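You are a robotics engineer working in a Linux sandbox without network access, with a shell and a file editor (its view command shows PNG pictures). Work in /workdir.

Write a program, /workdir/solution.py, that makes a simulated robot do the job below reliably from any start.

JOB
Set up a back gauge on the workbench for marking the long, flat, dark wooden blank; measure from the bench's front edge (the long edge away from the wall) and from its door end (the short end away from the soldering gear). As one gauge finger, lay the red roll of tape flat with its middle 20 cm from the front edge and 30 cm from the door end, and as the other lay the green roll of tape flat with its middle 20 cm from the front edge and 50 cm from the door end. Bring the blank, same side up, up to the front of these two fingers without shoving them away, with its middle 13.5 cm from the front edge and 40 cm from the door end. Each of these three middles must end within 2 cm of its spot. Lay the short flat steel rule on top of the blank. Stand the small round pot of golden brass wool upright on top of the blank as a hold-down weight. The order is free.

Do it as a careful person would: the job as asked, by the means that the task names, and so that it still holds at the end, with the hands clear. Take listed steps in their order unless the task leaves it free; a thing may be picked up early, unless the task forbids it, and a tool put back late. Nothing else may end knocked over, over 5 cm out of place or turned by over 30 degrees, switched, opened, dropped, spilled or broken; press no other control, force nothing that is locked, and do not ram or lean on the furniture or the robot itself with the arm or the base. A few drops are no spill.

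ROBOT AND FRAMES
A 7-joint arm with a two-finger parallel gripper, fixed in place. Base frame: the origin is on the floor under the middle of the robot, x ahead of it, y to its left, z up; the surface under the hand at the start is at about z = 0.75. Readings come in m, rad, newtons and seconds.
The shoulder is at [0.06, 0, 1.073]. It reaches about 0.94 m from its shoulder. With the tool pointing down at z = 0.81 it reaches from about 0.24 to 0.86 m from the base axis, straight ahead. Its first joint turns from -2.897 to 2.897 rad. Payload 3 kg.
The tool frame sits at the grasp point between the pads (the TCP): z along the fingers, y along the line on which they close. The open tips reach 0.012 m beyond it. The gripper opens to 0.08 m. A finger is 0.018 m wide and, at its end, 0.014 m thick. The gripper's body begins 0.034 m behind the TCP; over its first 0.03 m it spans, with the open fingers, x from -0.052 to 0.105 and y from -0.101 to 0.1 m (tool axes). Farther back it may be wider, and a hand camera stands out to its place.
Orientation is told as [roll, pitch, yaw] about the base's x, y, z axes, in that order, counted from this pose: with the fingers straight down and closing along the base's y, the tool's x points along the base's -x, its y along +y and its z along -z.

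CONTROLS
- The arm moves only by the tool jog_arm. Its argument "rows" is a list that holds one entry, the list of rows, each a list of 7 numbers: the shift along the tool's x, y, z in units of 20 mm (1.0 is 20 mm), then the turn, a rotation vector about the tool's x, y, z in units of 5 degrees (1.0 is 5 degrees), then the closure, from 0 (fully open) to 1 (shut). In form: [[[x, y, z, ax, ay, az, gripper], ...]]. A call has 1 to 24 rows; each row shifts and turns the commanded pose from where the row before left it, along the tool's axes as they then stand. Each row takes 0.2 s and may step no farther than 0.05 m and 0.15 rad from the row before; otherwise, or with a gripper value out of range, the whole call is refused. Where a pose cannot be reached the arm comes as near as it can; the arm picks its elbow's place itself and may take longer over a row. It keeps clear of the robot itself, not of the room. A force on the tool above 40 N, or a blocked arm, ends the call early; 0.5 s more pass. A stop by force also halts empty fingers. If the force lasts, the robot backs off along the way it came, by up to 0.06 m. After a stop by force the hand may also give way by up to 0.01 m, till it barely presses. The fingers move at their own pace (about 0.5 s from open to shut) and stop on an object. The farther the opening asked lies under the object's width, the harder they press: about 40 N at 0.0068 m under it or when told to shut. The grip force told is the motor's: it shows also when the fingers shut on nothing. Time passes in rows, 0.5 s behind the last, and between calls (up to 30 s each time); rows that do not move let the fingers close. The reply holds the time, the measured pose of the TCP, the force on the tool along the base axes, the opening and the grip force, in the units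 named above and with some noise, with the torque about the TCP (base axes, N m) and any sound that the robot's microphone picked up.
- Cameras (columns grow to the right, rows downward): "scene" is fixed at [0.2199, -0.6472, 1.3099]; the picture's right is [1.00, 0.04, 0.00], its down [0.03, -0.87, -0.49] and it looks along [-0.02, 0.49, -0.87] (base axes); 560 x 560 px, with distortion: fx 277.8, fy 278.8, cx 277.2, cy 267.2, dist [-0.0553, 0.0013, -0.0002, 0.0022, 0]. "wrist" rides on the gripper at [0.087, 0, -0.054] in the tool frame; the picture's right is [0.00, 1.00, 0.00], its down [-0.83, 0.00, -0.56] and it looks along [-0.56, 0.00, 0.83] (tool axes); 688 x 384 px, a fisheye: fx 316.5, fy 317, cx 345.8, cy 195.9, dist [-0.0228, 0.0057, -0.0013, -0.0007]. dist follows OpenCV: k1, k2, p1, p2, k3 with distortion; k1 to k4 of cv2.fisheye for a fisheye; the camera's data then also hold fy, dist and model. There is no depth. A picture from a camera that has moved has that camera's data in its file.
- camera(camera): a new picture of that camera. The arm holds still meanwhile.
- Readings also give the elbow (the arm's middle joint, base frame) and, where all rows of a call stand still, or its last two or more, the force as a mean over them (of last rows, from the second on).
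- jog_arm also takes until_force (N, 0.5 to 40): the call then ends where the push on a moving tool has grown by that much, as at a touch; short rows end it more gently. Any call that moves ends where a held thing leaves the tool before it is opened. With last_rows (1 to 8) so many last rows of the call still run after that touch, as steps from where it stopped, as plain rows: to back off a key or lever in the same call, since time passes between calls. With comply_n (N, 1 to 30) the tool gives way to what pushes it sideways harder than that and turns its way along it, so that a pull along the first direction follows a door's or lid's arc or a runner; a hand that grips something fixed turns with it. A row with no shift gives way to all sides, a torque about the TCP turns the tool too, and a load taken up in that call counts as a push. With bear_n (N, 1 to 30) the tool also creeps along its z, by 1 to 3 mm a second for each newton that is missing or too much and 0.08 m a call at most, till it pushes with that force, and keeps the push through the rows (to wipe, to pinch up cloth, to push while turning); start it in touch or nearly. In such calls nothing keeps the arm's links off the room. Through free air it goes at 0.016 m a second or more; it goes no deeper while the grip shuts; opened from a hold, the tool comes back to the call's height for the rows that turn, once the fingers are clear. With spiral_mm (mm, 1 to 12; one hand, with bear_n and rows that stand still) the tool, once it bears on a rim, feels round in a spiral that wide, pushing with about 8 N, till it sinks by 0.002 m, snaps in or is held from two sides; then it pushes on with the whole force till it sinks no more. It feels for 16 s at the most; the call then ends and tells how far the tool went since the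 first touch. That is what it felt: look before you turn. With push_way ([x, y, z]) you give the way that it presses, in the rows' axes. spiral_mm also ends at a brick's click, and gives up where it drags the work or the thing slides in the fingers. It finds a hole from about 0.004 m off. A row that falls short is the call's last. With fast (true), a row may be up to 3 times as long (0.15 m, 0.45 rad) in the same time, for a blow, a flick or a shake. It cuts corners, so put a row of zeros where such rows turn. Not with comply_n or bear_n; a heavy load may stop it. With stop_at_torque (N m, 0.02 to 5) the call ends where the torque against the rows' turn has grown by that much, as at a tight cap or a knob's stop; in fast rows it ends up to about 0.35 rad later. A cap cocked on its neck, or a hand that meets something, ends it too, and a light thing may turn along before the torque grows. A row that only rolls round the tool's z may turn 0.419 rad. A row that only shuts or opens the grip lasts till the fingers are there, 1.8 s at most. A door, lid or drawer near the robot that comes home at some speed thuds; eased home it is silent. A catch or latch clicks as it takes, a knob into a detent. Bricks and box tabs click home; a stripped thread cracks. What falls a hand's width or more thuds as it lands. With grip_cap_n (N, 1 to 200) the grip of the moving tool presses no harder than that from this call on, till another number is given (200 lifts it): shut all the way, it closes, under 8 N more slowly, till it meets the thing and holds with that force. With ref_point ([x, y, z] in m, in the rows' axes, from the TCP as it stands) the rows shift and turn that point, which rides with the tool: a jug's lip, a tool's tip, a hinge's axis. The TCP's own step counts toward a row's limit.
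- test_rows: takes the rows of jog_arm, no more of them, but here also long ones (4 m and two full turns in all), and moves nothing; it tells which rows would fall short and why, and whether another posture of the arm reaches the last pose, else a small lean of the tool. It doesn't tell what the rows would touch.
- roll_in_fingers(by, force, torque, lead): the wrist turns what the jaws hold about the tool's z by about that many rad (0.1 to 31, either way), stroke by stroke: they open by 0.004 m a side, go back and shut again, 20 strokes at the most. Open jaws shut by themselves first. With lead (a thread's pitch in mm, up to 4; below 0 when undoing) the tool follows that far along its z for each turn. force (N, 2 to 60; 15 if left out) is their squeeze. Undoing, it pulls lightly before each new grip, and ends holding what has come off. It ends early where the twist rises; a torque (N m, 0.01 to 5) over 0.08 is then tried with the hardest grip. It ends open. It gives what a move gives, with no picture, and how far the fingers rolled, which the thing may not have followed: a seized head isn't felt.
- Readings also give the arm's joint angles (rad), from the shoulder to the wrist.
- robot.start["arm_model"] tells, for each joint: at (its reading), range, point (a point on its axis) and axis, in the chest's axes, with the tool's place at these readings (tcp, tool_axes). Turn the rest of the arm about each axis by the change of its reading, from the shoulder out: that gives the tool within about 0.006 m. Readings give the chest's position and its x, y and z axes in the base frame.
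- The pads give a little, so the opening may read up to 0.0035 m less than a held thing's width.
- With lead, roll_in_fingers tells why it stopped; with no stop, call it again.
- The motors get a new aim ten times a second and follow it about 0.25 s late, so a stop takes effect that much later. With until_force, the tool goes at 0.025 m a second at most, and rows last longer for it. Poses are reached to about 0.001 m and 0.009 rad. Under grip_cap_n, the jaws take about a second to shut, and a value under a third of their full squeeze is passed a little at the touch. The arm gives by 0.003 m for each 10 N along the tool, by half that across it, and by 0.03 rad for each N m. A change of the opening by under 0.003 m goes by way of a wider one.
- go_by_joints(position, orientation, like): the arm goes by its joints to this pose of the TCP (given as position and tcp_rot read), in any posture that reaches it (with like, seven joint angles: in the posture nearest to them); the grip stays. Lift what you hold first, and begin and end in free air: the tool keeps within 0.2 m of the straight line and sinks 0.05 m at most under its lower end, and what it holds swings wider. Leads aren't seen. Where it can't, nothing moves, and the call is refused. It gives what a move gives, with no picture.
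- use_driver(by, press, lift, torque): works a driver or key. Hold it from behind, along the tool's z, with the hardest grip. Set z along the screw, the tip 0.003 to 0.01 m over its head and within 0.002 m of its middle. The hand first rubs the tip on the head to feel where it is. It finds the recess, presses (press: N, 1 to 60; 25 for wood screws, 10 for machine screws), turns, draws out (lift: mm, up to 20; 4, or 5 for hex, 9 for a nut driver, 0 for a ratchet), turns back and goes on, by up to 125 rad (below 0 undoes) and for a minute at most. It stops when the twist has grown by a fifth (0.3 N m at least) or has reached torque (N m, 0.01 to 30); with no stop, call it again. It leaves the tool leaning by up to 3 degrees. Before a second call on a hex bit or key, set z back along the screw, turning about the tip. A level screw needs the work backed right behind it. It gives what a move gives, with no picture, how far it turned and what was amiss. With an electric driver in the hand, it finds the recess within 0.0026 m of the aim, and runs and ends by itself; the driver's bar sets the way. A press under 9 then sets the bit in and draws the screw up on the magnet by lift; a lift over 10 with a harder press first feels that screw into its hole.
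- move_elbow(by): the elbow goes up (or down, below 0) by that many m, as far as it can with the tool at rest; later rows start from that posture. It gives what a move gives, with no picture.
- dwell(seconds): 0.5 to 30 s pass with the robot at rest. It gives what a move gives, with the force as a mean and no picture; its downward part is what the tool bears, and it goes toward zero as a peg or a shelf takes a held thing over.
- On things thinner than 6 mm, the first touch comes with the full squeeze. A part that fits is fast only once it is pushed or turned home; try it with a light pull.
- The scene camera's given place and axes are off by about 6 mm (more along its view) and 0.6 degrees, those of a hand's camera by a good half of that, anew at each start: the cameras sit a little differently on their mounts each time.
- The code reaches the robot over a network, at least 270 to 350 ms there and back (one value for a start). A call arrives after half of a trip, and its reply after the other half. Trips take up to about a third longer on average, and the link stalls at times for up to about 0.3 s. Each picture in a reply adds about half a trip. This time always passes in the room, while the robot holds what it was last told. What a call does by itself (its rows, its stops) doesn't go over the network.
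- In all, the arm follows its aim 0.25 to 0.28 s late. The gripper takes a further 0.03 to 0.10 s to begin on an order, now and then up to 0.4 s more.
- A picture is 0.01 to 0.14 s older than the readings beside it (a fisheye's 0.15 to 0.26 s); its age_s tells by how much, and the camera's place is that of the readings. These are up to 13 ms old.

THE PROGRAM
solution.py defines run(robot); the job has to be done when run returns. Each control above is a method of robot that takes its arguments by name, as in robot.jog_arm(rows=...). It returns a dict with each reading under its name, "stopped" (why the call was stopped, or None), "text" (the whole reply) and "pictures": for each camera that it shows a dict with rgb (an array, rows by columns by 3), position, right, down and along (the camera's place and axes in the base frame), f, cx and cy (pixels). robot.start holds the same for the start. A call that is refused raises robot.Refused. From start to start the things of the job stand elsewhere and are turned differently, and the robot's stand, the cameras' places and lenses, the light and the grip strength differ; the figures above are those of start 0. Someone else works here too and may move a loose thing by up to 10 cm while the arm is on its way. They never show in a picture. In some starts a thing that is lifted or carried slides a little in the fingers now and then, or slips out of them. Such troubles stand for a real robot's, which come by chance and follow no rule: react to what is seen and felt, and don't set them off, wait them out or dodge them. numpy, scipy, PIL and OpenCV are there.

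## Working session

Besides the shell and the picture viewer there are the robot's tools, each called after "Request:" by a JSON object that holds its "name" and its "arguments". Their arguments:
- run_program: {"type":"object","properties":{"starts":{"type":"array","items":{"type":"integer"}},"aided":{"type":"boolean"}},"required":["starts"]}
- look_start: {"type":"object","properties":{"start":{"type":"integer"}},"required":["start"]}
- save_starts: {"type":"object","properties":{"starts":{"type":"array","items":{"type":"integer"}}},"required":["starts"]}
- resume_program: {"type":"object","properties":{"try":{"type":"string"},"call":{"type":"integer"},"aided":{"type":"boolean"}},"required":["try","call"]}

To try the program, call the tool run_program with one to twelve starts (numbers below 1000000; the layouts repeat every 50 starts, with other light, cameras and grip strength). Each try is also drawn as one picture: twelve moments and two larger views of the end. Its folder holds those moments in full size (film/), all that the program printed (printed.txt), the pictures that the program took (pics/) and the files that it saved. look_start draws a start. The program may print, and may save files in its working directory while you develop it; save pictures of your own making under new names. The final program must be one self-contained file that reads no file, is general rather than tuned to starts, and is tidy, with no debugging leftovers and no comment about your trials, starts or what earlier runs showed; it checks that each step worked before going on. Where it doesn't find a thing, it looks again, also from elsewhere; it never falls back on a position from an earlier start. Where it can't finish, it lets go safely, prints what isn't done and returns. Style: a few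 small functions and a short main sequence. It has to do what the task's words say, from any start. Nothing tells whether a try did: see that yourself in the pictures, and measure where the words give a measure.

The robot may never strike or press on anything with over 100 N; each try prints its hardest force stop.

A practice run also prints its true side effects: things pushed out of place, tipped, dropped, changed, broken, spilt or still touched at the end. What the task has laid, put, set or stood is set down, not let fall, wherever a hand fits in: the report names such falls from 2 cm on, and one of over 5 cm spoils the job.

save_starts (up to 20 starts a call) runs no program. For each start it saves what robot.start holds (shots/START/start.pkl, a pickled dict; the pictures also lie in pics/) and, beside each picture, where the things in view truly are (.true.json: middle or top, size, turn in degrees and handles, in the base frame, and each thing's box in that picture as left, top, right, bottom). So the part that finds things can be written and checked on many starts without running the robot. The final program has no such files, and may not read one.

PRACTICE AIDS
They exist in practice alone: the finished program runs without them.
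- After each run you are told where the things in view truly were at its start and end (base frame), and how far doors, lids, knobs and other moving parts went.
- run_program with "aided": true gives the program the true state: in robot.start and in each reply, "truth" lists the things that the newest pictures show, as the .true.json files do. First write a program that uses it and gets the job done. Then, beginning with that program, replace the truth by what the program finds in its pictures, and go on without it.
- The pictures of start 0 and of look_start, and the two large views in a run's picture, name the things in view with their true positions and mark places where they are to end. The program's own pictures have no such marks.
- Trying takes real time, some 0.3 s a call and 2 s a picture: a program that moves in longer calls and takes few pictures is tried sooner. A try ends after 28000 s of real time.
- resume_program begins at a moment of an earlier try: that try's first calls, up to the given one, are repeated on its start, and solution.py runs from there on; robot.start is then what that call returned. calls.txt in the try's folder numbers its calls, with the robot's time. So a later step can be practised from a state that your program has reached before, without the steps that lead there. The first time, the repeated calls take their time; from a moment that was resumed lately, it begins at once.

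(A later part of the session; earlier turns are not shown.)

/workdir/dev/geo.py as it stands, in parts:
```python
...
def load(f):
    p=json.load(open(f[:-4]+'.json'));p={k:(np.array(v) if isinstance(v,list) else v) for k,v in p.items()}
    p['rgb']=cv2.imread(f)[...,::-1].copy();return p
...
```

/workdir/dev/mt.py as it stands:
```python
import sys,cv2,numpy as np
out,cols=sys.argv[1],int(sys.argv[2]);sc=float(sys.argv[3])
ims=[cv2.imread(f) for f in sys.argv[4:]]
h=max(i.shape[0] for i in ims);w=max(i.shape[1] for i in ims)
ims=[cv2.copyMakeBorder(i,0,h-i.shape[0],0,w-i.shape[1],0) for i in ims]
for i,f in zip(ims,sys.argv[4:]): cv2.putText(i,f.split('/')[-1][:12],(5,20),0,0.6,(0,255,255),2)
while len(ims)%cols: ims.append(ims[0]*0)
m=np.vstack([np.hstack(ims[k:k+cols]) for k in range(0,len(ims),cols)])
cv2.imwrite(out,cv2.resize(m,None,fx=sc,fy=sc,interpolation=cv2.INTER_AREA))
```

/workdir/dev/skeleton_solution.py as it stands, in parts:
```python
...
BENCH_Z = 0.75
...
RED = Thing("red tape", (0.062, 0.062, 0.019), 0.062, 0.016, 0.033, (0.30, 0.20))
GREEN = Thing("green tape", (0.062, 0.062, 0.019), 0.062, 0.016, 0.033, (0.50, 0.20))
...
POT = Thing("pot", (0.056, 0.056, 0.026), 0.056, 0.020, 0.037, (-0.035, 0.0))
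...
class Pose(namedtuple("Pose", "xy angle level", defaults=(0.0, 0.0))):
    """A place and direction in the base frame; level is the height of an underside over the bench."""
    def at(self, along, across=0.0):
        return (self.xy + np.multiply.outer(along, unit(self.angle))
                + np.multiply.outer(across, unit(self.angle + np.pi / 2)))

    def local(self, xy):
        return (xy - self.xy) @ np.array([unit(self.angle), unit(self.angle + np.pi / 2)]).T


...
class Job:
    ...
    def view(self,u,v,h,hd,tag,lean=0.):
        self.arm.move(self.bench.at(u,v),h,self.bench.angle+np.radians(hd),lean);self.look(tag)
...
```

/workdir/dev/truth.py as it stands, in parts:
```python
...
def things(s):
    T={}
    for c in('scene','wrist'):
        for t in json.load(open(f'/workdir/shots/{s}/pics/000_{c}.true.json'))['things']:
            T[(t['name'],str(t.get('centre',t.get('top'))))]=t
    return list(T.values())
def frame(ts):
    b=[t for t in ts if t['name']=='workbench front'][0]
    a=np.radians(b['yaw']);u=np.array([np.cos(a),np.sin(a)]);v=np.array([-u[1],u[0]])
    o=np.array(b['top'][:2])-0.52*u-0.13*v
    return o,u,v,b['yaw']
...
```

```bash
cd /workdir && cat > dev/t2.py <<'EOF'
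import sys;sys.path.insert(0,'dev')
from truth import *
np.set_printoptions(precision=3,suppress=True,linewidth=200)
oth={}
for s in range(30):
    ts=things(s);o,u,v,yaw=frame(ts)
    f=lambda p:np.array([(np.array(p[:2])-o)@u,(np.array(p[:2])-o)@v])
    d=pickle.load(open(f'/workdir/shots/{s}/start.pkl','rb'))
    sh=np.array([0.06,0]);line=f'{s:2d} {yaw:5.0f} sh {f(sh)} tcp {f(d["position"])} {d["position"][2]-.75:.2f}'
    for t in ts:
        if t['name'] in('insulating tape','dark timber offcut','steel rule','brass wool tip cleaner'):
            line+=f' {t["name"][:3]} {np.linalg.norm(t["centre"][:2]-sh):.2f}'
            if t['name'][0]=='d': line+=str(f(t['centre']))
        elif 'centre' in t: oth.setdefault(t['name'],[]).append((*f(t['centre']),t.get('foot_top_z',[0,0])[1]-.75))
    line+=f' goal {np.linalg.norm(o+.3*u+.2*v-sh):.2f} {np.linalg.norm(o+.4*u+.135*v-sh):.2f}'
    print(line)
for k,v in oth.items():
    v=np.array(v);m=np.median(v,0)
    if 0<m[0]<1.5 and m[1]<0.55: print(k,m,len(v))
EOF
python3 dev/t2.py
```

```text
 0  -180 sh [ 0.69 -0.29] tcp [0.396 0.125] 0.29 ins 0.65 ins 0.67 dar 0.39[0.681 0.095] ste 0.65 bra 0.68 goal 0.63 0.51
 1   -90 sh [ 0.7  -0.33] tcp [ 0.778 -0.022] 0.31 ins 0.70 ins 0.73 dar 0.42[0.768 0.088] ste 0.69 bra 0.68 goal 0.66 0.55
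 2   -90 sh [ 0.65 -0.28] tcp [0.46  0.082] 0.28 ins 0.66 ins 0.65 dar 0.38[0.599 0.094] ste 0.64 bra 0.66 goal 0.59 0.48
 3   -45 sh [ 0.743 -0.347] tcp [0.417 0.078] 0.29 ins 0.75 ins 0.77 dar 0.45[0.576 0.067] ste 0.72 bra 0.71 goal 0.70 0.59
 4   -45 sh [ 0.693 -0.348] tcp [ 0.601 -0.007] 0.26 ins 0.71 ins 0.75 dar 0.47[0.934 0.06 ] ste 0.71 bra 0.67 goal 0.67 0.56
 5   -45 sh [ 0.743 -0.347] tcp [0.533 0.11 ] 0.31 ins 0.73 ins 0.77 dar 0.43[0.85  0.072] ste 0.72 bra 0.73 goal 0.70 0.59
 6     0 sh [ 0.16 -0.24] tcp [0.35 0.14] 0.24 ins 0.65 ins 0.61 dar 0.77[0.843 0.123] ste 0.72 bra 0.68 goal 0.46 0.45
 7   -45 sh [ 0.693 -0.297] tcp [0.678 0.22 ] 0.23 ins 0.69 ins 0.70 dar 0.48[0.887 0.136] ste 0.66 bra 0.62 goal 0.63 0.52
 8   -45 sh [ 0.743 -0.298] tcp [0.9   0.118] 0.24 ins 0.67 ins 0.72 dar 0.43[0.605 0.106] ste 0.61 bra 0.66 goal 0.67 0.55
 9   -45 sh [ 0.743 -0.347] tcp [0.878 0.108] 0.23 ins 0.75 ins 0.77 dar 0.50[0.903 0.122] ste 0.72 bra 0.68 goal 0.70 0.59
10   -45 sh [ 0.693 -0.297] tcp [0.459 0.06 ] 0.31 ins 0.69 ins 0.70 dar 0.53[0.975 0.155] ste 0.66 bra 0.63 goal 0.63 0.52
11   -45 sh [ 0.743 -0.298] tcp [0.781 0.214] 0.22 ins 0.68 ins 0.72 dar 0.41[0.562 0.071] ste 0.67 bra 0.63 goal 0.67 0.55
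12   -45 sh [ 0.693 -0.348] tcp [ 0.89  -0.044] 0.31 ins 0.71 ins 0.72 dar 0.42[0.818 0.058] ste 0.71 bra 0.72 goal 0.67 0.56
13   -45 sh [ 0.693 -0.297] tcp [0.493 0.084] 0.25 ins 0.65 ins 0.70 dar 0.39[0.683 0.088] ste 0.66 bra 0.63 goal 0.63 0.52
14   -45 sh [ 0.743 -0.298] tcp [0.526 0.009] 0.21 ins 0.69 ins 0.72 dar 0.43[0.892 0.105] ste 0.67 bra 0.69 goal 0.67 0.55
15   -45 sh [ 0.743 -0.347] tcp [ 0.361 -0.002] 0.27 ins 0.71 ins 0.77 dar 0.60[0.965 0.206] ste 0.72 bra 0.74 goal 0.70 0.59
16   -45 sh [ 0.693 -0.248] tcp [ 0.255 -0.028] 0.31 ins 0.62 ins 0.67 dar 0.33[0.721 0.078] ste 0.61 bra 0.57 goal 0.60 0.48
17   -90 sh [ 0.65 -0.28] tcp [0.683 0.184] 0.30 ins 0.64 ins 0.65 dar 0.45[0.736 0.16 ] ste 0.64 bra 0.64 goal 0.59 0.48
18   -45 sh [ 0.693 -0.297] tcp [0.966 0.033] 0.31 ins 0.66 ins 0.68 dar 0.43[0.941 0.052] ste 0.67 bra 0.62 goal 0.63 0.52
19   -45 sh [ 0.693 -0.297] tcp [0.58  0.048] 0.31 ins 0.69 ins 0.70 dar 0.41[0.788 0.107] ste 0.66 bra 0.62 goal 0.63 0.52
20   -45 sh [ 0.742 -0.248] tcp [0.351 0.022] 0.21 ins 0.63 ins 0.68 dar 0.44[0.899 0.164] ste 0.60 bra 0.58 goal 0.63 0.51
21   -45 sh [ 0.743 -0.347] tcp [0.558 0.143] 0.22 ins 0.75 ins 0.77 dar 0.61[0.975 0.216] ste 0.72 bra 0.69 goal 0.70 0.59
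22   -45 sh [ 0.743 -0.298] tcp [0.559 0.024] 0.30 ins 0.71 ins 0.76 dar 0.36[0.582 0.027] ste 0.67 bra 0.68 goal 0.67 0.55
23  -135 sh [ 0.707 -0.298] tcp [0.902 0.107] 0.23 ins 0.67 ins 0.69 dar 0.37[0.842 0.049] ste 0.66 bra 0.62 goal 0.64 0.53
24   -45 sh [ 0.792 -0.347] tcp [0.685 0.013] 0.26 ins 0.75 ins 0.79 dar 0.40[0.789 0.052] ste 0.73 bra 0.74 goal 0.74 0.62
25   -90 sh [ 0.7  -0.28] tcp [ 0.25  -0.067] 0.29 ins 0.65 ins 0.69 dar 0.36[0.569 0.052] ste 0.64 bra 0.67 goal 0.62 0.51
26   -45 sh [ 0.743 -0.347] tcp [0.929 0.014] 0.25 ins 0.73 ins 0.77 dar 0.46[0.957 0.056] ste 0.72 bra 0.74 goal 0.70 0.59
27   -90 sh [ 0.75 -0.28] tcp [0.924 0.113] 0.29 ins 0.67 ins 0.72 dar 0.36[0.792 0.081] ste 0.66 bra 0.69 goal 0.66 0.54
28   -45 sh [ 0.792 -0.298] tcp [0.688 0.163] 0.26 ins 0.70 ins 0.75 dar 0.41[0.734 0.112] ste 0.68 bra 0.63 goal 0.70 0.58
29   -90 sh [ 0.7  -0.28] tcp [0.578 0.129] 0.29 ins 0.65 ins 0.69 dar 0.43[0.864 0.118] ste 0.64 bra 0.67 goal 0.62 0.51
desoldering pump [0.275 0.433 0.019] 2
pump release button [ 0.286  0.449 -0.75 ] 2
pump plunger [ 0.299  0.468 -0.75 ] 2
player front panel [0.678 0.432 0.048] 11
tweezers leg [ 0.44   0.474 -0.75 ] 2
steel tweezers [0.442 0.463 0.005] 2
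blown fuse [0.38  0.498 0.009] 1
large cross screwdriver [0.724 0.385 0.059] 9
player top cover [0.77  0.447 0.03 ] 9
red lead plug [0.608 0.487 0.051] 6
black lead plug [0.591 0.494 0.051] 5
white vape [0.801 0.495 0.052] 7
oval cap [0.748 0.525 0.054] 4
meter dial [ 0.608  0.534 -0.75 ] 4
soldering iron [1.005 0.377 0.048] 10
solder reel [1.078 0.346 0.023] 7
iron stand [1.005 0.389 0.057] 6
cleaning dish [0.932 0.46  0.02 ] 5
iron cord [ 1.172  0.35  -0.75 ] 4
red test probe [0.496 0.506 0.009] 1
red test lead [ 0.505  0.527 -0.75 ] 1
```

```bash
cd /workdir && ls runs/013_start3/pics | head -8 && python3 dev/mt.py dev/m.png 3 0.75 $(ls runs/013_start3/pics/*wrist.png | head -12)
```

```text
000_scene.json
000_scene.png
000_wrist.json
000_wrist.png
002_wrist.json
002_wrist.png
006_wrist.json
006_wrist.png
```

View /workdir/dev/m.png

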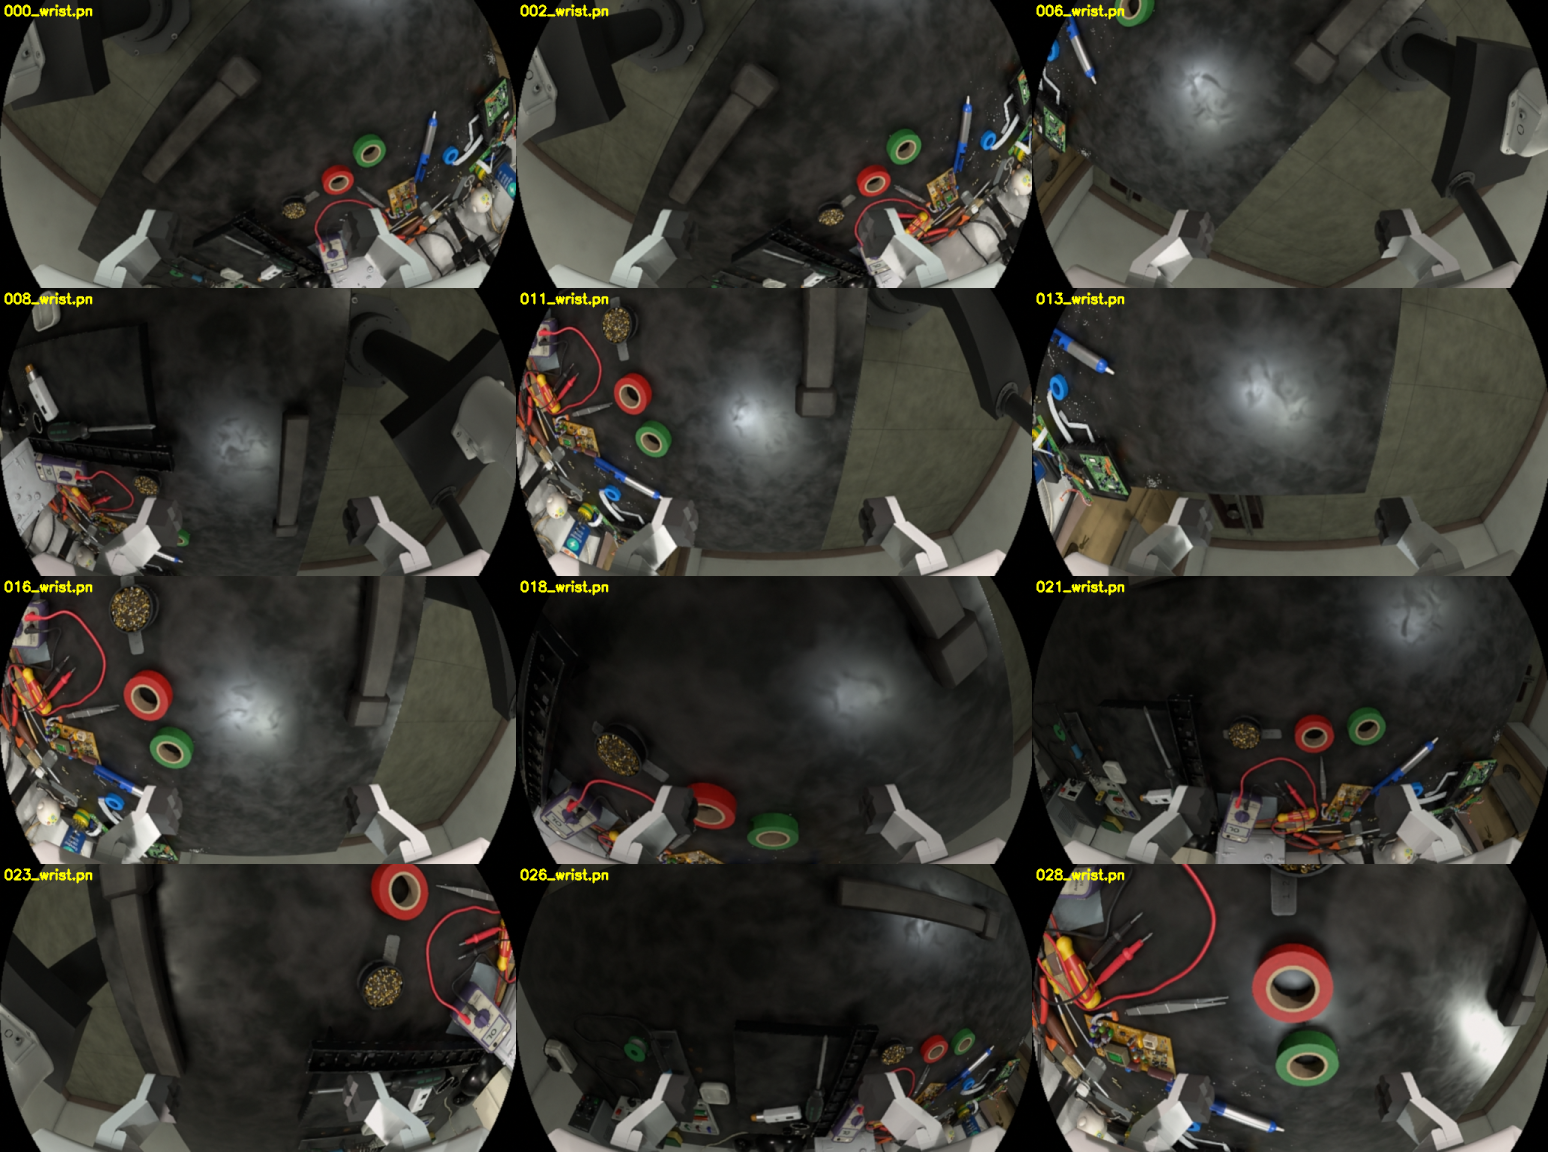

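```bash
cd /workdir && cat runs/013_start3/pics/002_wrist.json && cat runs/013_start3/pics/000_scene.json && python3 - <<'EOF'
import json
t=json.load(open('/workdir/runs/013_start3/truth.json'))
print(len(t),[e['tag'] for e in t]);print(t[12]['truth'][:8])
EOF
cat > dev/p_view.py <<'EOF'


# ---------------------------------------------------------------- pictures

class View:
    """A picture with its camera. The mount corrects the camera's stated place and axes."""

    def __init__(self, picture, mount=np.zeros(6)):
        self.picture, self.rgb = picture, np.asarray(picture["rgb"], np.float32)
        axes = np.array([picture["right"], picture["down"], picture["along"]], float)
        self.place = picture["position"] + mount[:3] @ axes
        self.axes = Rotation.from_rotvec(mount[3:]).as_matrix() @ axes

    def pixels(self, xy, height):
        """Where points at this height over the bench show, and whether they are in sight."""
        lens, k = self.picture, self.picture["dist"]
        x, y, z = np.moveaxis((xy - self.place[:2]) @ self.axes[:, :2].T
                              + np.multiply.outer(BENCH_Z + height - self.place[2], self.axes[:, 2]), -1, 0)
        radius = np.hypot(x, y) + 1e-9
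        slant = np.arctan2(radius, z)
        scale = slant * np.polyval([*k[3::-1], 1], slant ** 2) / radius
        across, row = lens["f"] * x * scale, lens["cy"] + lens["fy"] * y * scale
        free = (row < 260) | ((np.abs(across) < 80) & (row < 345))  # the open fingers hide the rest
        return lens["cx"] + across, row, free & (row > 1) & (slant < 1.03)

    def sample(self, xy, height):
        """The colours at a grid of points, and which of them are in sight."""
        column, row, seen = self.pixels(xy, height)
        return cv2.remap(self.rgb, column.astype(np.float32), row.astype(np.float32), cv2.INTER_LINEAR), seen


def grid(pose, along, across, step):
    """Points in rows and columns round a pose, as far as along and across to each side."""
    columns, rows = (step * np.arange(-round(half / step), round(half / step) + 1) for half in (along, across))
    return pose.at(*np.meshgrid(columns, rows))
EOF
cat > dev/data.py <<'EOF'
import sys,json,glob,pickle,cv2,numpy as np
np.set_printoptions(precision=3,suppress=True,linewidth=200)
def source(*parts):
    g={};exec(''.join(open(f'/workdir/dev/{p}.py').read() for p in parts),g);return g
def load(f):
    p=json.load(open(f[:-4]+'.json'));p={k:(np.array(v) if isinstance(v,list) else v) for k,v in p.items()}
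    p['rgb']=cv2.imread(f)[...,::-1].copy();return p
RUNS=sorted(glob.glob('/workdir/runs/01[23]_start*'),key=lambda r:int(r.split('start')[1]))
def dataset(run,Pose):
    T=json.load(open(run+'/truth.json'));F=sorted(glob.glob(run+'/pics/*wrist.png'))
    b=[t for t in T[0]['truth'] if t['name']=='workbench front'][0]
    p=Pose(np.array(b['top'][:2]),np.radians(b['yaw']));B=Pose(p.at(-0.52,-0.13),p.angle)
    return B,[(e['tag'],f,e['truth']) for e,f in zip(T,F)]
def montage(ims,cols,out='/workdir/dev/m.png',sc=1):
    ims=[np.clip(i if i.ndim==3 else np.dstack([i]*3),0,255).astype('u1') for i in ims]
    h=max(i.shape[0] for i in ims)+2;w=max(i.shape[1] for i in ims)+2
    ims=[cv2.copyMakeBorder(i,0,h-i.shape[0],0,w-i.shape[1],0,value=(0,0,255)) for i in ims]
    while len(ims)%cols: ims.append(ims[0]*0)
    m=np.vstack([np.hstack(ims[k:k+cols]) for k in range(0,len(ims),cols)])
    cv2.imwrite(out,cv2.resize(m[...,::-1],None,fx=sc,fy=sc,interpolation=cv2.INTER_AREA))
EOF
cat > dev/t3.py <<'EOF'
from data import *
globals().update(source('p_arm','p_view'))
ims=[]
for r in RUNS:
    B,D=dataset(r,Pose)
    for tag,f,T in D:
        if tag=='hover blank':
            t=[t for t in T if t['name']=='dark timber offcut'][0]
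            v=View(load(f));im,ok=v.sample(grid(Pose(np.array(t['centre'][:2]),np.radians(t['yaw'])),0.19,0.06,0.001),0.025)
            L=np.log(im+4);ims+=[np.vstack([255*(im/120)**.7,np.dstack([128+600*(cv2.GaussianBlur(L[...,0]-L[...,2],(0,0),1.5)-np.median(L[...,0]-L[...,2]))]*3)])*np.tile(ok,(2,1))[...,None]]
            break
montage(ims,4)
EOF
cd dev && python3 t3.py
```

```text
{"position": [0.0457, 0.543, 1.0623], "right": [0.1333, 0.9911, 0.0005], "down": [0.8193, -0.1105, 0.5626], "along": [0.5577, -0.0745, -0.8267], "f": 316.5, "cx": 345.8, "cy": 195.9, "fy": 317.0, "dist": [-0.0228, 0.0057, -0.0013, -0.0007], "model": "fisheye", "age_s": 0.176}{"position": [0.3983, 0.6478, 1.3099], "right": [-0.7908, 0.6121, 0.0], "down": [0.5334, 0.689, -0.4906], "along": [-0.3003, -0.388, -0.8714], "f": 303.4, "cx": 277.2, "cy": 267.2, "fy": 304.5, "dist": [-0.0553, 0.0013, -0.0002, 0.0022, 0], "model": "radial", "age_s": 0.08}35 ['start', 'first', 'first', 'end', 'end', 'corner', 'cal', 'cal', 'cal', 'cal', 'wide', 'hover red tape', 'hover red tape', 'held red tape', 'check red tape', 'hover green tape', 'hover green tape', 'hover green tape', 'held green tape', 'check green tape', 'hover blank', 'hover blank', 'hover blank', 'held blank', 'check blank', 'hover pot', 'hover pot', 'held pot', 'check pot', 'hover rule', 'hover rule', 'held rule', 'check rule', 'final', 'final']
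[{'name': 'insulating tape', 'centre': [0.353, 0.685, 0.759], 'size': [0.062, 0.062, 0.019], 'yaw': 143.0, 'tilt': 0, 'foot_top_z': [0.75, 0.769]}, {'name': 'workbench front', 'top': [0.24, 0.495, 0.75], 'size': [1.0, 0.24], 'yaw': -45.0}, {'name': 'insulating tape', 'centre': [0.283, 0.736, 0.759], 'size': [0.062, 0.062, 0.019], 'yaw': -45.0, 'tilt': 0, 'foot_top_z': [0.75, 0.769]}, {'name': 'dark timber offcut', 'centre': [0.235, 0.411, 0.765], 'size': [0.303, 0.055, 0.03], 'yaw': -45.0, 'tilt': 0, 'foot_top_z': [0.75, 0.78]}, {'name': 'steel rule', 'centre': [0.431, 0.615, 0.751], 'size': [0.1, 0.018, 0.001], 'yaw': -45.0, 'tilt': 0, 'foot_top_z': [0.75, 0.751]}, {'name': 'brass wool tip cleaner', 'centre': [0.429, 0.603, 0.764], 'size': [0.056, 0.056, 0.026], 'yaw': -68.0, 'tilt': 2, 'foot_top_z': [0.75, 0.778]}, {'name': 'tweezers leg', 'centre': [0.427, 0.795, 0.755], 'moves': 'turns', 'axis': [0.79, -0.61, 0.0], 'pivot': [0.453, 0.828, 0.751], 'now': -0.0, 'shut_open': [0.0, 4.0]}, {'name': 'steel tweezers', 'centre': [0.42, 0.786, 0.751], 'size': [0.125, 0.01, 0.005], 'yaw': -128.0, 'tilt': 2, 'foot_top_z': [0.746, 0.755]}]
```

View /workdir/dev/m.png

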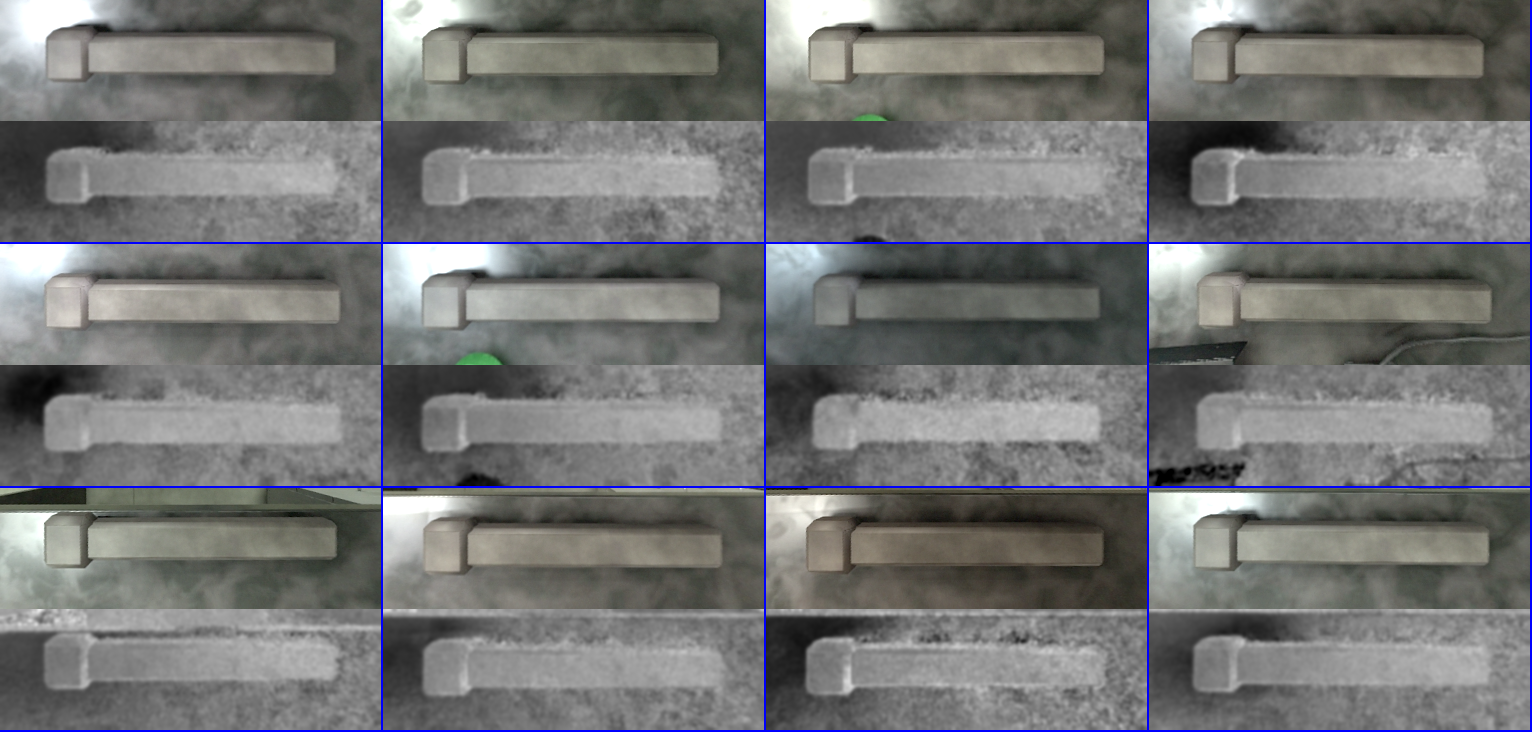

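```bash
cd /workdir/dev && cat > t3.py <<'EOF'
from data import *
globals().update(source('p_arm','p_view'))
ims=[]
for r in RUNS:
    B,D=dataset(r,Pose);row=[]
    for want,name,k in(('hover rule','steel rule',0),('hover rule','steel rule',-1),('check rule','steel rule',-1),('final','steel rule',0),('final','steel rule',1),('hover pot','brass wool tip cleaner',0),('hover pot','brass wool tip cleaner',1),('final','brass wool tip cleaner',0),('cal','brass wool tip cleaner',2)):
        c=[(f,T) for tag,f,T in D if tag==want]
        try: f,T=c[k];t=[t for t in T if t['name']==name][0]
        except IndexError: row.append(np.zeros((81,91,3)));continue
        v=View(load(f));im,ok=v.sample(grid(Pose(np.array(t['centre'][:2]),np.radians(t['yaw'])),0.075,0.04,0.001),t['foot_top_z'][1]-.75)
        row.append(255*(im/200)**.7*(0.5+0.5*ok[...,None]))
    ims+=row
montage(ims,9,sc=1.1)
EOF
python3 t3.py
```

```text
(no output)
```

View /workdir/dev/m.png

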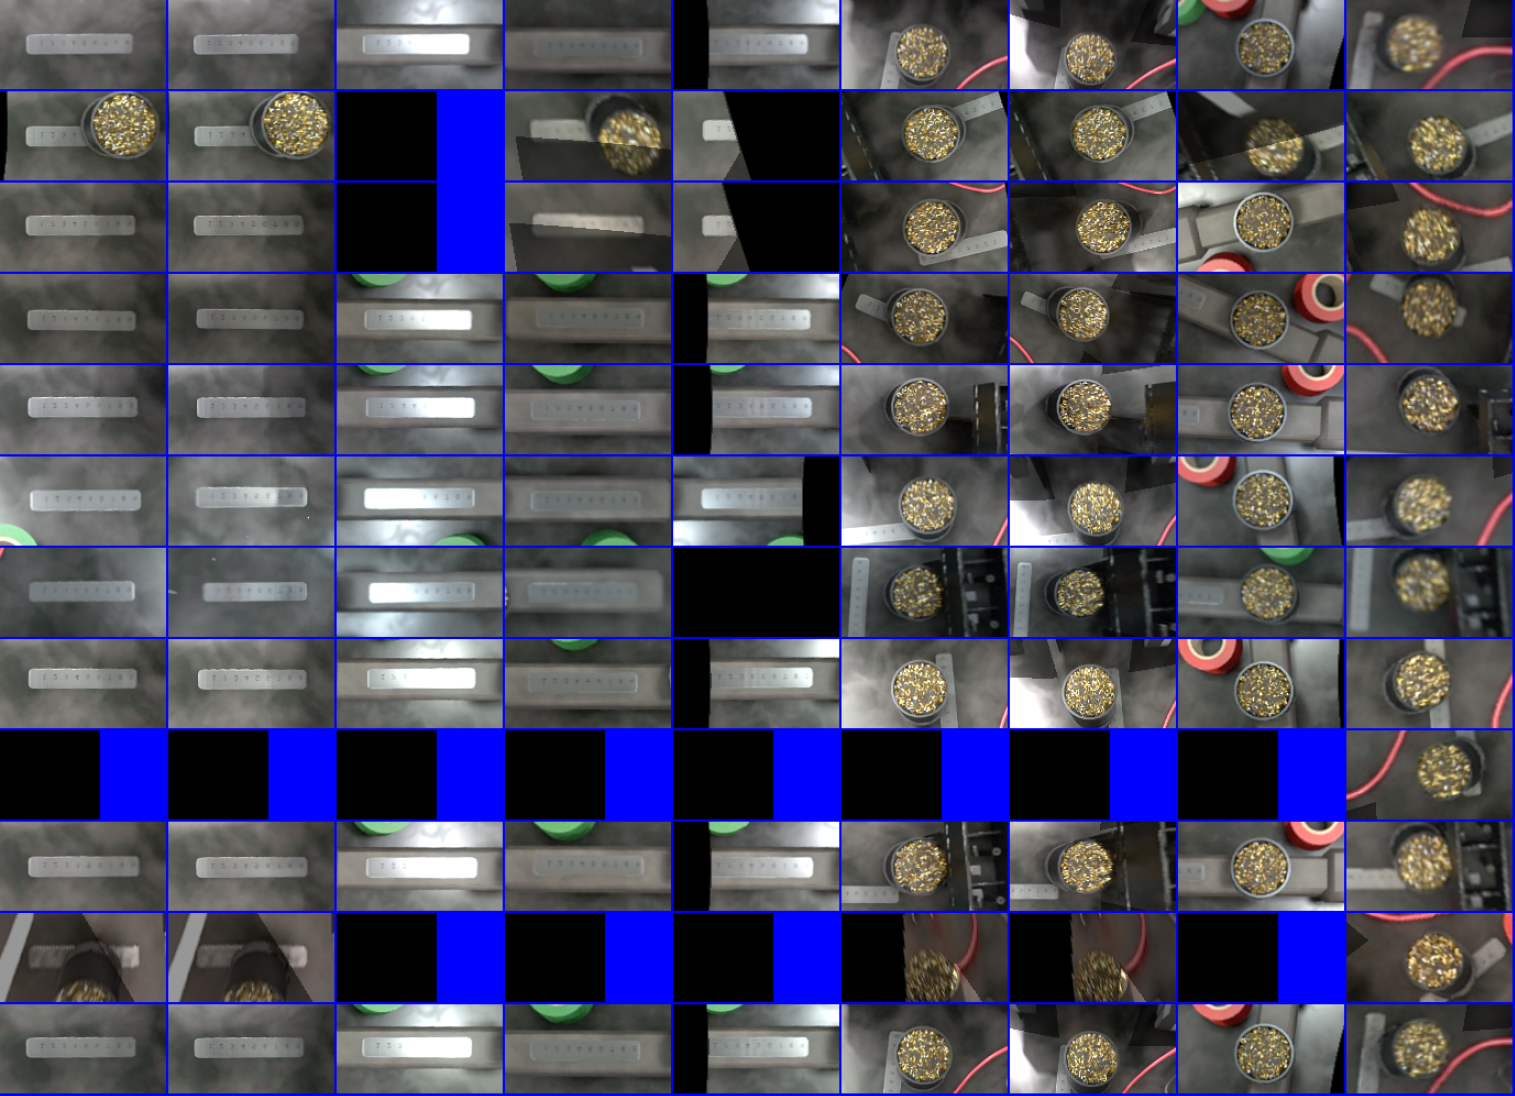

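```bash
cd /workdir/dev && cat > p_find.py <<'EOF'


def blur(image, sigma):
    return cv2.GaussianBlur(image, (0, 0), sigma)


def ring(inner, outer, step):
    """A filter that gives the mean between two radii."""
    radius = np.linalg.norm(grid(Pose(np.zeros(2)), outer + step, outer + step, step), axis=2)
    weight = np.clip((outer - radius) / step + 0.5, 0, 1) * np.clip((radius - inner) / step + 0.5, 0, 1)
    return (weight / weight.sum()).astype(np.float32)


def tint(thing, rgb, step):
    """From 0 to 1: how much each point looks like the top of this round thing."""
    red, green, blue = np.moveaxis(np.log(rgb + 8), -1, 0)
    if thing is POT:
        grain = np.sqrt(blur((green - blur(green, 0.002 / step)) ** 2, 0.002 / step))
        red, green, blue = (np.log(blur(rgb[..., k], 0.002 / step) + 8) for k in range(3))
        gold = np.minimum(green - blue, 1.5 * (green - blue) - (red - green))
        return np.clip(gold / 0.2, 0, 1) * np.clip(grain / 0.12, 0, 1)
    lead = red - np.maximum(green, blue) - 0.15 if thing is RED else green - np.maximum(red, blue)
    return np.clip((lead - 0.1) / 0.25, 0, 1)


def match_round(view, thing, area, level):
    """The best place for a round thing in an area, and how well it fits there, from 0 to 1."""
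    def fits(points, step, plus, *minus):
        rgb, seen = view.sample(points, level + thing.size[2])
        shade = tint(thing, rgb, step)
        score = cv2.filter2D(shade, -1, ring(*plus, step))
        for inner, outer, weight in minus:
            score -= weight * cv2.filter2D(shade, -1, ring(inner, outer, step))
        return score * (cv2.filter2D(seen.astype(np.float32), -1, ring(-1, 0.027, step)) > 0.97)

    if thing is POT:
        rough = fine = (-1, 0.022), (0.027, 0.034, 1.0)
    else:
        rough, fine = ((0.020, 0.030), (-1, 0.017, 1.0), (0.034, 0.040, 0.5)), ((0.0185, 0.023), (0.015, 0.0185, 1.0))
    points = grid(*area, 0.002)
    score = fits(points, 0.002, *rough)
    points = grid(Pose(points[np.unravel_index(score.argmax(), score.shape)]), 0.045, 0.045, 0.0005)
    close = fits(points, 0.0005, *fine)[80:-80, 80:-80]
    weight = np.maximum(close - 0.95 * close.max(), 0) + 1e-9
    return score.max(), Pose(np.tensordot(weight, points[80:-80, 80:-80], 2) / weight.sum(), 0.0, level)
EOF
cat > t4.py <<'EOF'
from data import *
import time
globals().update(source('p_arm','p_view','p_find'))
NAMES={RED:'insulating tape',GREEN:'insulating tape',POT:'brass wool tip cleaner'}
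res={t:[] for t in NAMES}
t0=time.time()
for r in RUNS:
    B,D=dataset(r,Pose)
    for tag,f,T in D:
        if tag.startswith('held') or tag=='lost': continue
        v=View(load(f))
        for th in NAMES:
            c=[t for t in T if t['name']==NAMES[th]]
            lev=c[0]['foot_top_z'][0]-.75 if c and th is POT else 0
            s,p=match_round(v,th,(Pose(B.at(.65,.25),B.angle),.6,.3),lev)
            e=min([np.linalg.norm(p.xy-t['centre'][:2]) for t in c]+[9])
            res[th].append((s,e,*B.local(p.xy),np.linalg.norm(v.place[:2]-p.xy),r[-7:],f[-13:-10],tag))
print(time.time()-t0)
for th,R in res.items():
    good=[r for r in R if r[1]<0.02];bad=sorted([r for r in R if r[1]>=0.02],reverse=True)
    print(th.name,len(good),np.percentile([g[0] for g in good],[0,2,5,10,25,50,90]))
    for b in bad[:8]: print('  bad',np.array(b[:5]),b[5:])
    for b in sorted(good)[:6]: print('  low',np.array(b[:5]),b[5:])
EOF
python3 t4.py
```

```text
69.20013976097107
red tape 191 [0.    0.18  0.577 0.738 0.799 0.828 0.902]
  bad [0.386 0.24  0.603 0.549 0.518] ('start21', '008', 'end')
  bad [0.385 0.365 0.616 0.548 0.232] ('_start1', '126', 'hover pot')
  bad [0.381 0.365 0.616 0.547 0.232] ('_start1', '111', 'hover pot')
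  bad [0.38  0.365 0.615 0.547 0.232] ('_start1', '124', 'hover pot')
  bad [0.38  0.365 0.615 0.547 0.234] ('_start1', '141', 'hover pot')
  bad [0.379 0.364 0.615 0.547 0.232] ('_start1', '139', 'hover pot')
  bad [0.365 0.144 0.585 0.441 0.408] ('_start2', '008', 'end')
  bad [0.359 0.371 0.621 0.553 0.323] ('_start8', '139', 'hover rule')
  low [0.    0.018 0.497 0.182 0.218] ('start22', '122', 'hover blank')
  low [0.    0.011 0.488 0.2   0.179] ('start22', '125', 'hover blank')
  low [0.175 0.014 0.321 0.248 0.084] ('_start0', '093', 'hover green tape')
  low [0.176 0.015 0.323 0.253 0.079] ('_start0', '067', 'hover green tape')
  low [0.181 0.014 0.322 0.243 0.081] ('_start0', '080', 'hover green tape')
  low [0.21  0.01  0.298 0.191 0.267] ('_start8', '174', 'check rule')
green tape 225 [0.083 0.148 0.305 0.446 0.735 0.785 0.883]
  bad [0.906 0.023 0.428 0.34  0.086] ('_start3', '050', 'hover green tape')
  bad [0.437 0.053 0.361 0.301 0.126] ('_start0', '052', 'hover green tape')
  bad [0.24  0.351 0.047 0.443 0.555] ('start20', '002', 'first')
  bad [0.222 0.336 0.053 0.408 0.373] ('_start8', '013', 'corner')
  bad [0.206 0.336 0.051 0.403 0.368] ('start20', '013', 'corner')
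  bad [0.198 0.339 0.052 0.415 0.377] ('start21', '013', 'corner')
  bad [0.197 0.579 1.059 0.322 0.487] ('_start1', '002', 'first')
  bad [0.194 0.338 0.053 0.413 0.374] ('start25', '014', 'corner')
  low [0.083 0.019 0.455 0.338 0.102] ('start21', '031', 'hover red tape')
  low [0.094 0.012 0.454 0.34  0.098] ('_start3', '031', 'hover red tape')
  low [0.102 0.014 0.463 0.365 0.101] ('start22', '031', 'hover red tape')
  low [0.107 0.008 0.46  0.324 0.096] ('start20', '031', 'hover red tape')
  low [0.111 0.02  0.452 0.311 0.106] ('_start8', '031', 'hover red tape')
  low [0.188 0.01  0.506 0.209 0.142] ('_start1', '211', 'hover rule')
pot 154 [0.249 0.491 0.603 0.664 0.702 0.79  0.951]
  bad [0.74  0.157 0.488 0.231 0.046] ('_start8', '141', 'hover rule')
  bad [0.712 0.027 0.595 0.312 0.423] ('start21', '068', 'hover blank')
  bad [0.677 0.111 0.494 0.234 0.096] ('start20', '197', 'hover rule')
  bad [0.598 0.246 0.479 0.55  0.214] ('start21', '028', 'hover red tape')
  bad [0.581 0.2   0.43  0.327 0.126] ('start20', '031', 'hover red tape')
  bad [0.573 0.154 0.494 0.218 0.061] ('_start8', '139', 'hover rule')
  bad [0.568 0.113 0.485 0.322 0.154] ('_start1', '016', 'cal')
  bad [0.566 0.329 0.303 0.193 0.173] ('_start1', '090', 'check blank')
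  low [0.249 0.004 0.629 0.316 0.323] ('start20', '008', 'end')
  low [0.454 0.02  0.558 0.342 0.161] ('_start3', '048', 'hover green tape')
  low [0.457 0.01  0.632 0.31  0.316] ('start20', '026', 'wide')
  low [0.489 0.018 0.581 0.364 0.386] ('_start0', '002', 'first')
  low [0.526 0.013 0.487 0.123 0.024] ('start20', '236', 'final')
  low [0.53  0.011 0.599 0.341 0.458] ('_start8', '006', 'first')
```

```bash
cd /workdir/dev && cat > t3.py <<'EOF'
from data import *
globals().update(source('p_arm','p_view','p_find'))
ims=[]
for r,n,u,v_ in(('012_start8','141',.488,.231),('013_start20','197',.494,.234),('013_start21','028',.479,.55),('013_start20','031',.43,.327),('013_start1','016',.485,.322),('013_start20','008',.629,.316),('013_start20','026',.63,.31),('013_start3','050',.428,.34)):
    B,D=dataset('/workdir/runs/'+r,Pose);v=View(load(f'/workdir/runs/{r}/pics/{n}_wrist.png'))
    im,ok=v.sample(grid(Pose(B.at(u,v_),B.angle),0.18,0.1,0.002),0.026)
    ims+=[im,255*tint(POT,im,0.002)*ok]
montage(ims,4,sc=2)
EOF
python3 t3.py
```

```text
(no output)
```

View /workdir/dev/m.png

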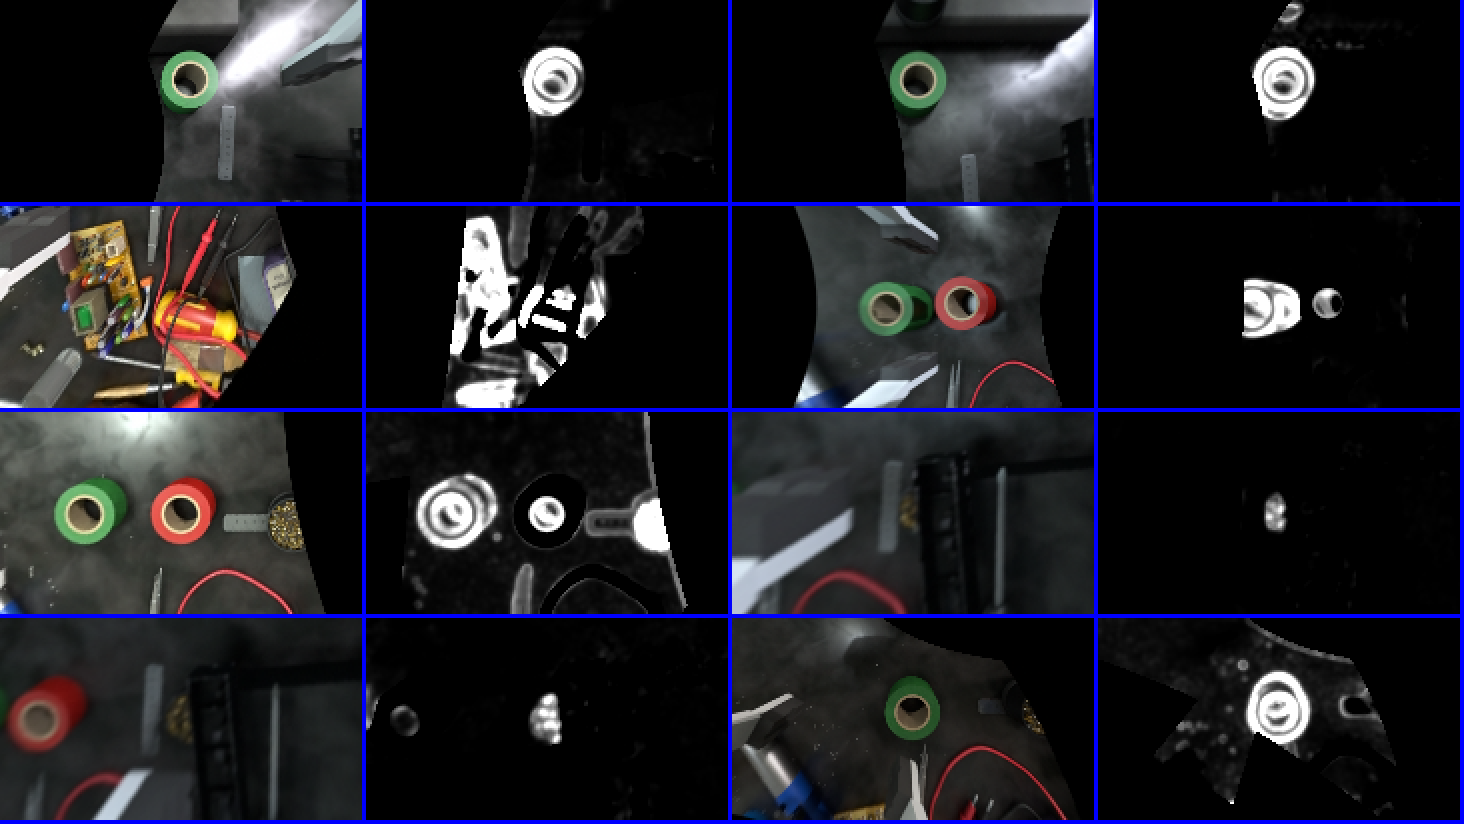

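```bash
cd /workdir/dev && python3 - <<'EOF'
s=open('p_view.py').read()
s=s.replace('''        self.picture, self.rgb = picture, np.asarray(picture["rgb"], np.float32)
''','''        self.picture, rgb = picture, np.asarray(picture["rgb"], np.float32)
        middle = rgb[:260:4, 100:-100:4].reshape(-1, 3) + 1
        self.rgb = rgb * np.median(middle[:, 1:2] / middle, axis=0)  # the bench is grey
''')
open('p_view.py','w').write(s)
s=open('p_find.py').read()
a=s.index('        grain =');b=s.index('    lead =')
s=s[:a]+'''        grain = np.sqrt(np.abs(cv2.cornerMinEigenVal(blur(green, 0.0007 / step), int(0.005 / step) * 2 + 1)))
        red, green, blue = np.moveaxis(np.log(blur(rgb, 0.002 / step) + 8), -1, 0)
        gold = np.minimum(green - blue, 0.25 + 2 * (red - green)) - np.maximum(red - green - 0.2, 0)
        return np.clip(gold / 0.2, 0, 1) * np.clip(grain / (GR * step), 0, 1)
'''+s[b:]
open('p_find.py','w').write(s+'GR=20\n')
EOF
sed -i 's/^NAMES=.*/NAMES={POT:"brass wool tip cleaner"}/' t4.py; python3 t4.py; python3 t3.py
```

```text
23.000200271606445
pot 152 [0.398 0.669 0.751 0.795 0.859 0.904 0.971]
  bad [0.837 0.027 0.595 0.312 0.424] ('start21', '068', 'hover blank')
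  bad [0.685 0.243 0.387 0.305 0.18 ] ('start23', '029', 'hover red tape')
  bad [0.671 0.225 0.382 0.324 0.227] ('_start6', '006', 'first')
  bad [0.657 0.19  0.389 0.331 0.179] ('start24', '028', 'hover red tape')
  bad [0.653 0.19  0.397 0.368 0.384] ('start22', '006', 'first')
  bad [0.65  0.206 0.391 0.33  0.175] ('_start1', '028', 'hover red tape')
  bad [0.649 0.247 0.384 0.299 0.224] ('start23', '017', 'cal')
  bad [0.649 0.203 0.389 0.327 0.171] ('_start8', '028', 'hover red tape')
  low [0.398 0.004 0.629 0.316 0.323] ('start20', '008', 'end')
  low [0.623 0.01  0.623 0.312 0.322] ('start23', '027', 'wide')
  low [0.655 0.01  0.631 0.31  0.317] ('start20', '026', 'wide')
  low [0.669 0.006 0.627 0.314 0.187] ('start23', '019', 'cal')
  low [0.671 0.015 0.591 0.269 0.332] ('_start6', '043', 'check red tape')
  low [0.685 0.007 0.585 0.342 0.14 ] ('_start8', '016', 'cal')
```

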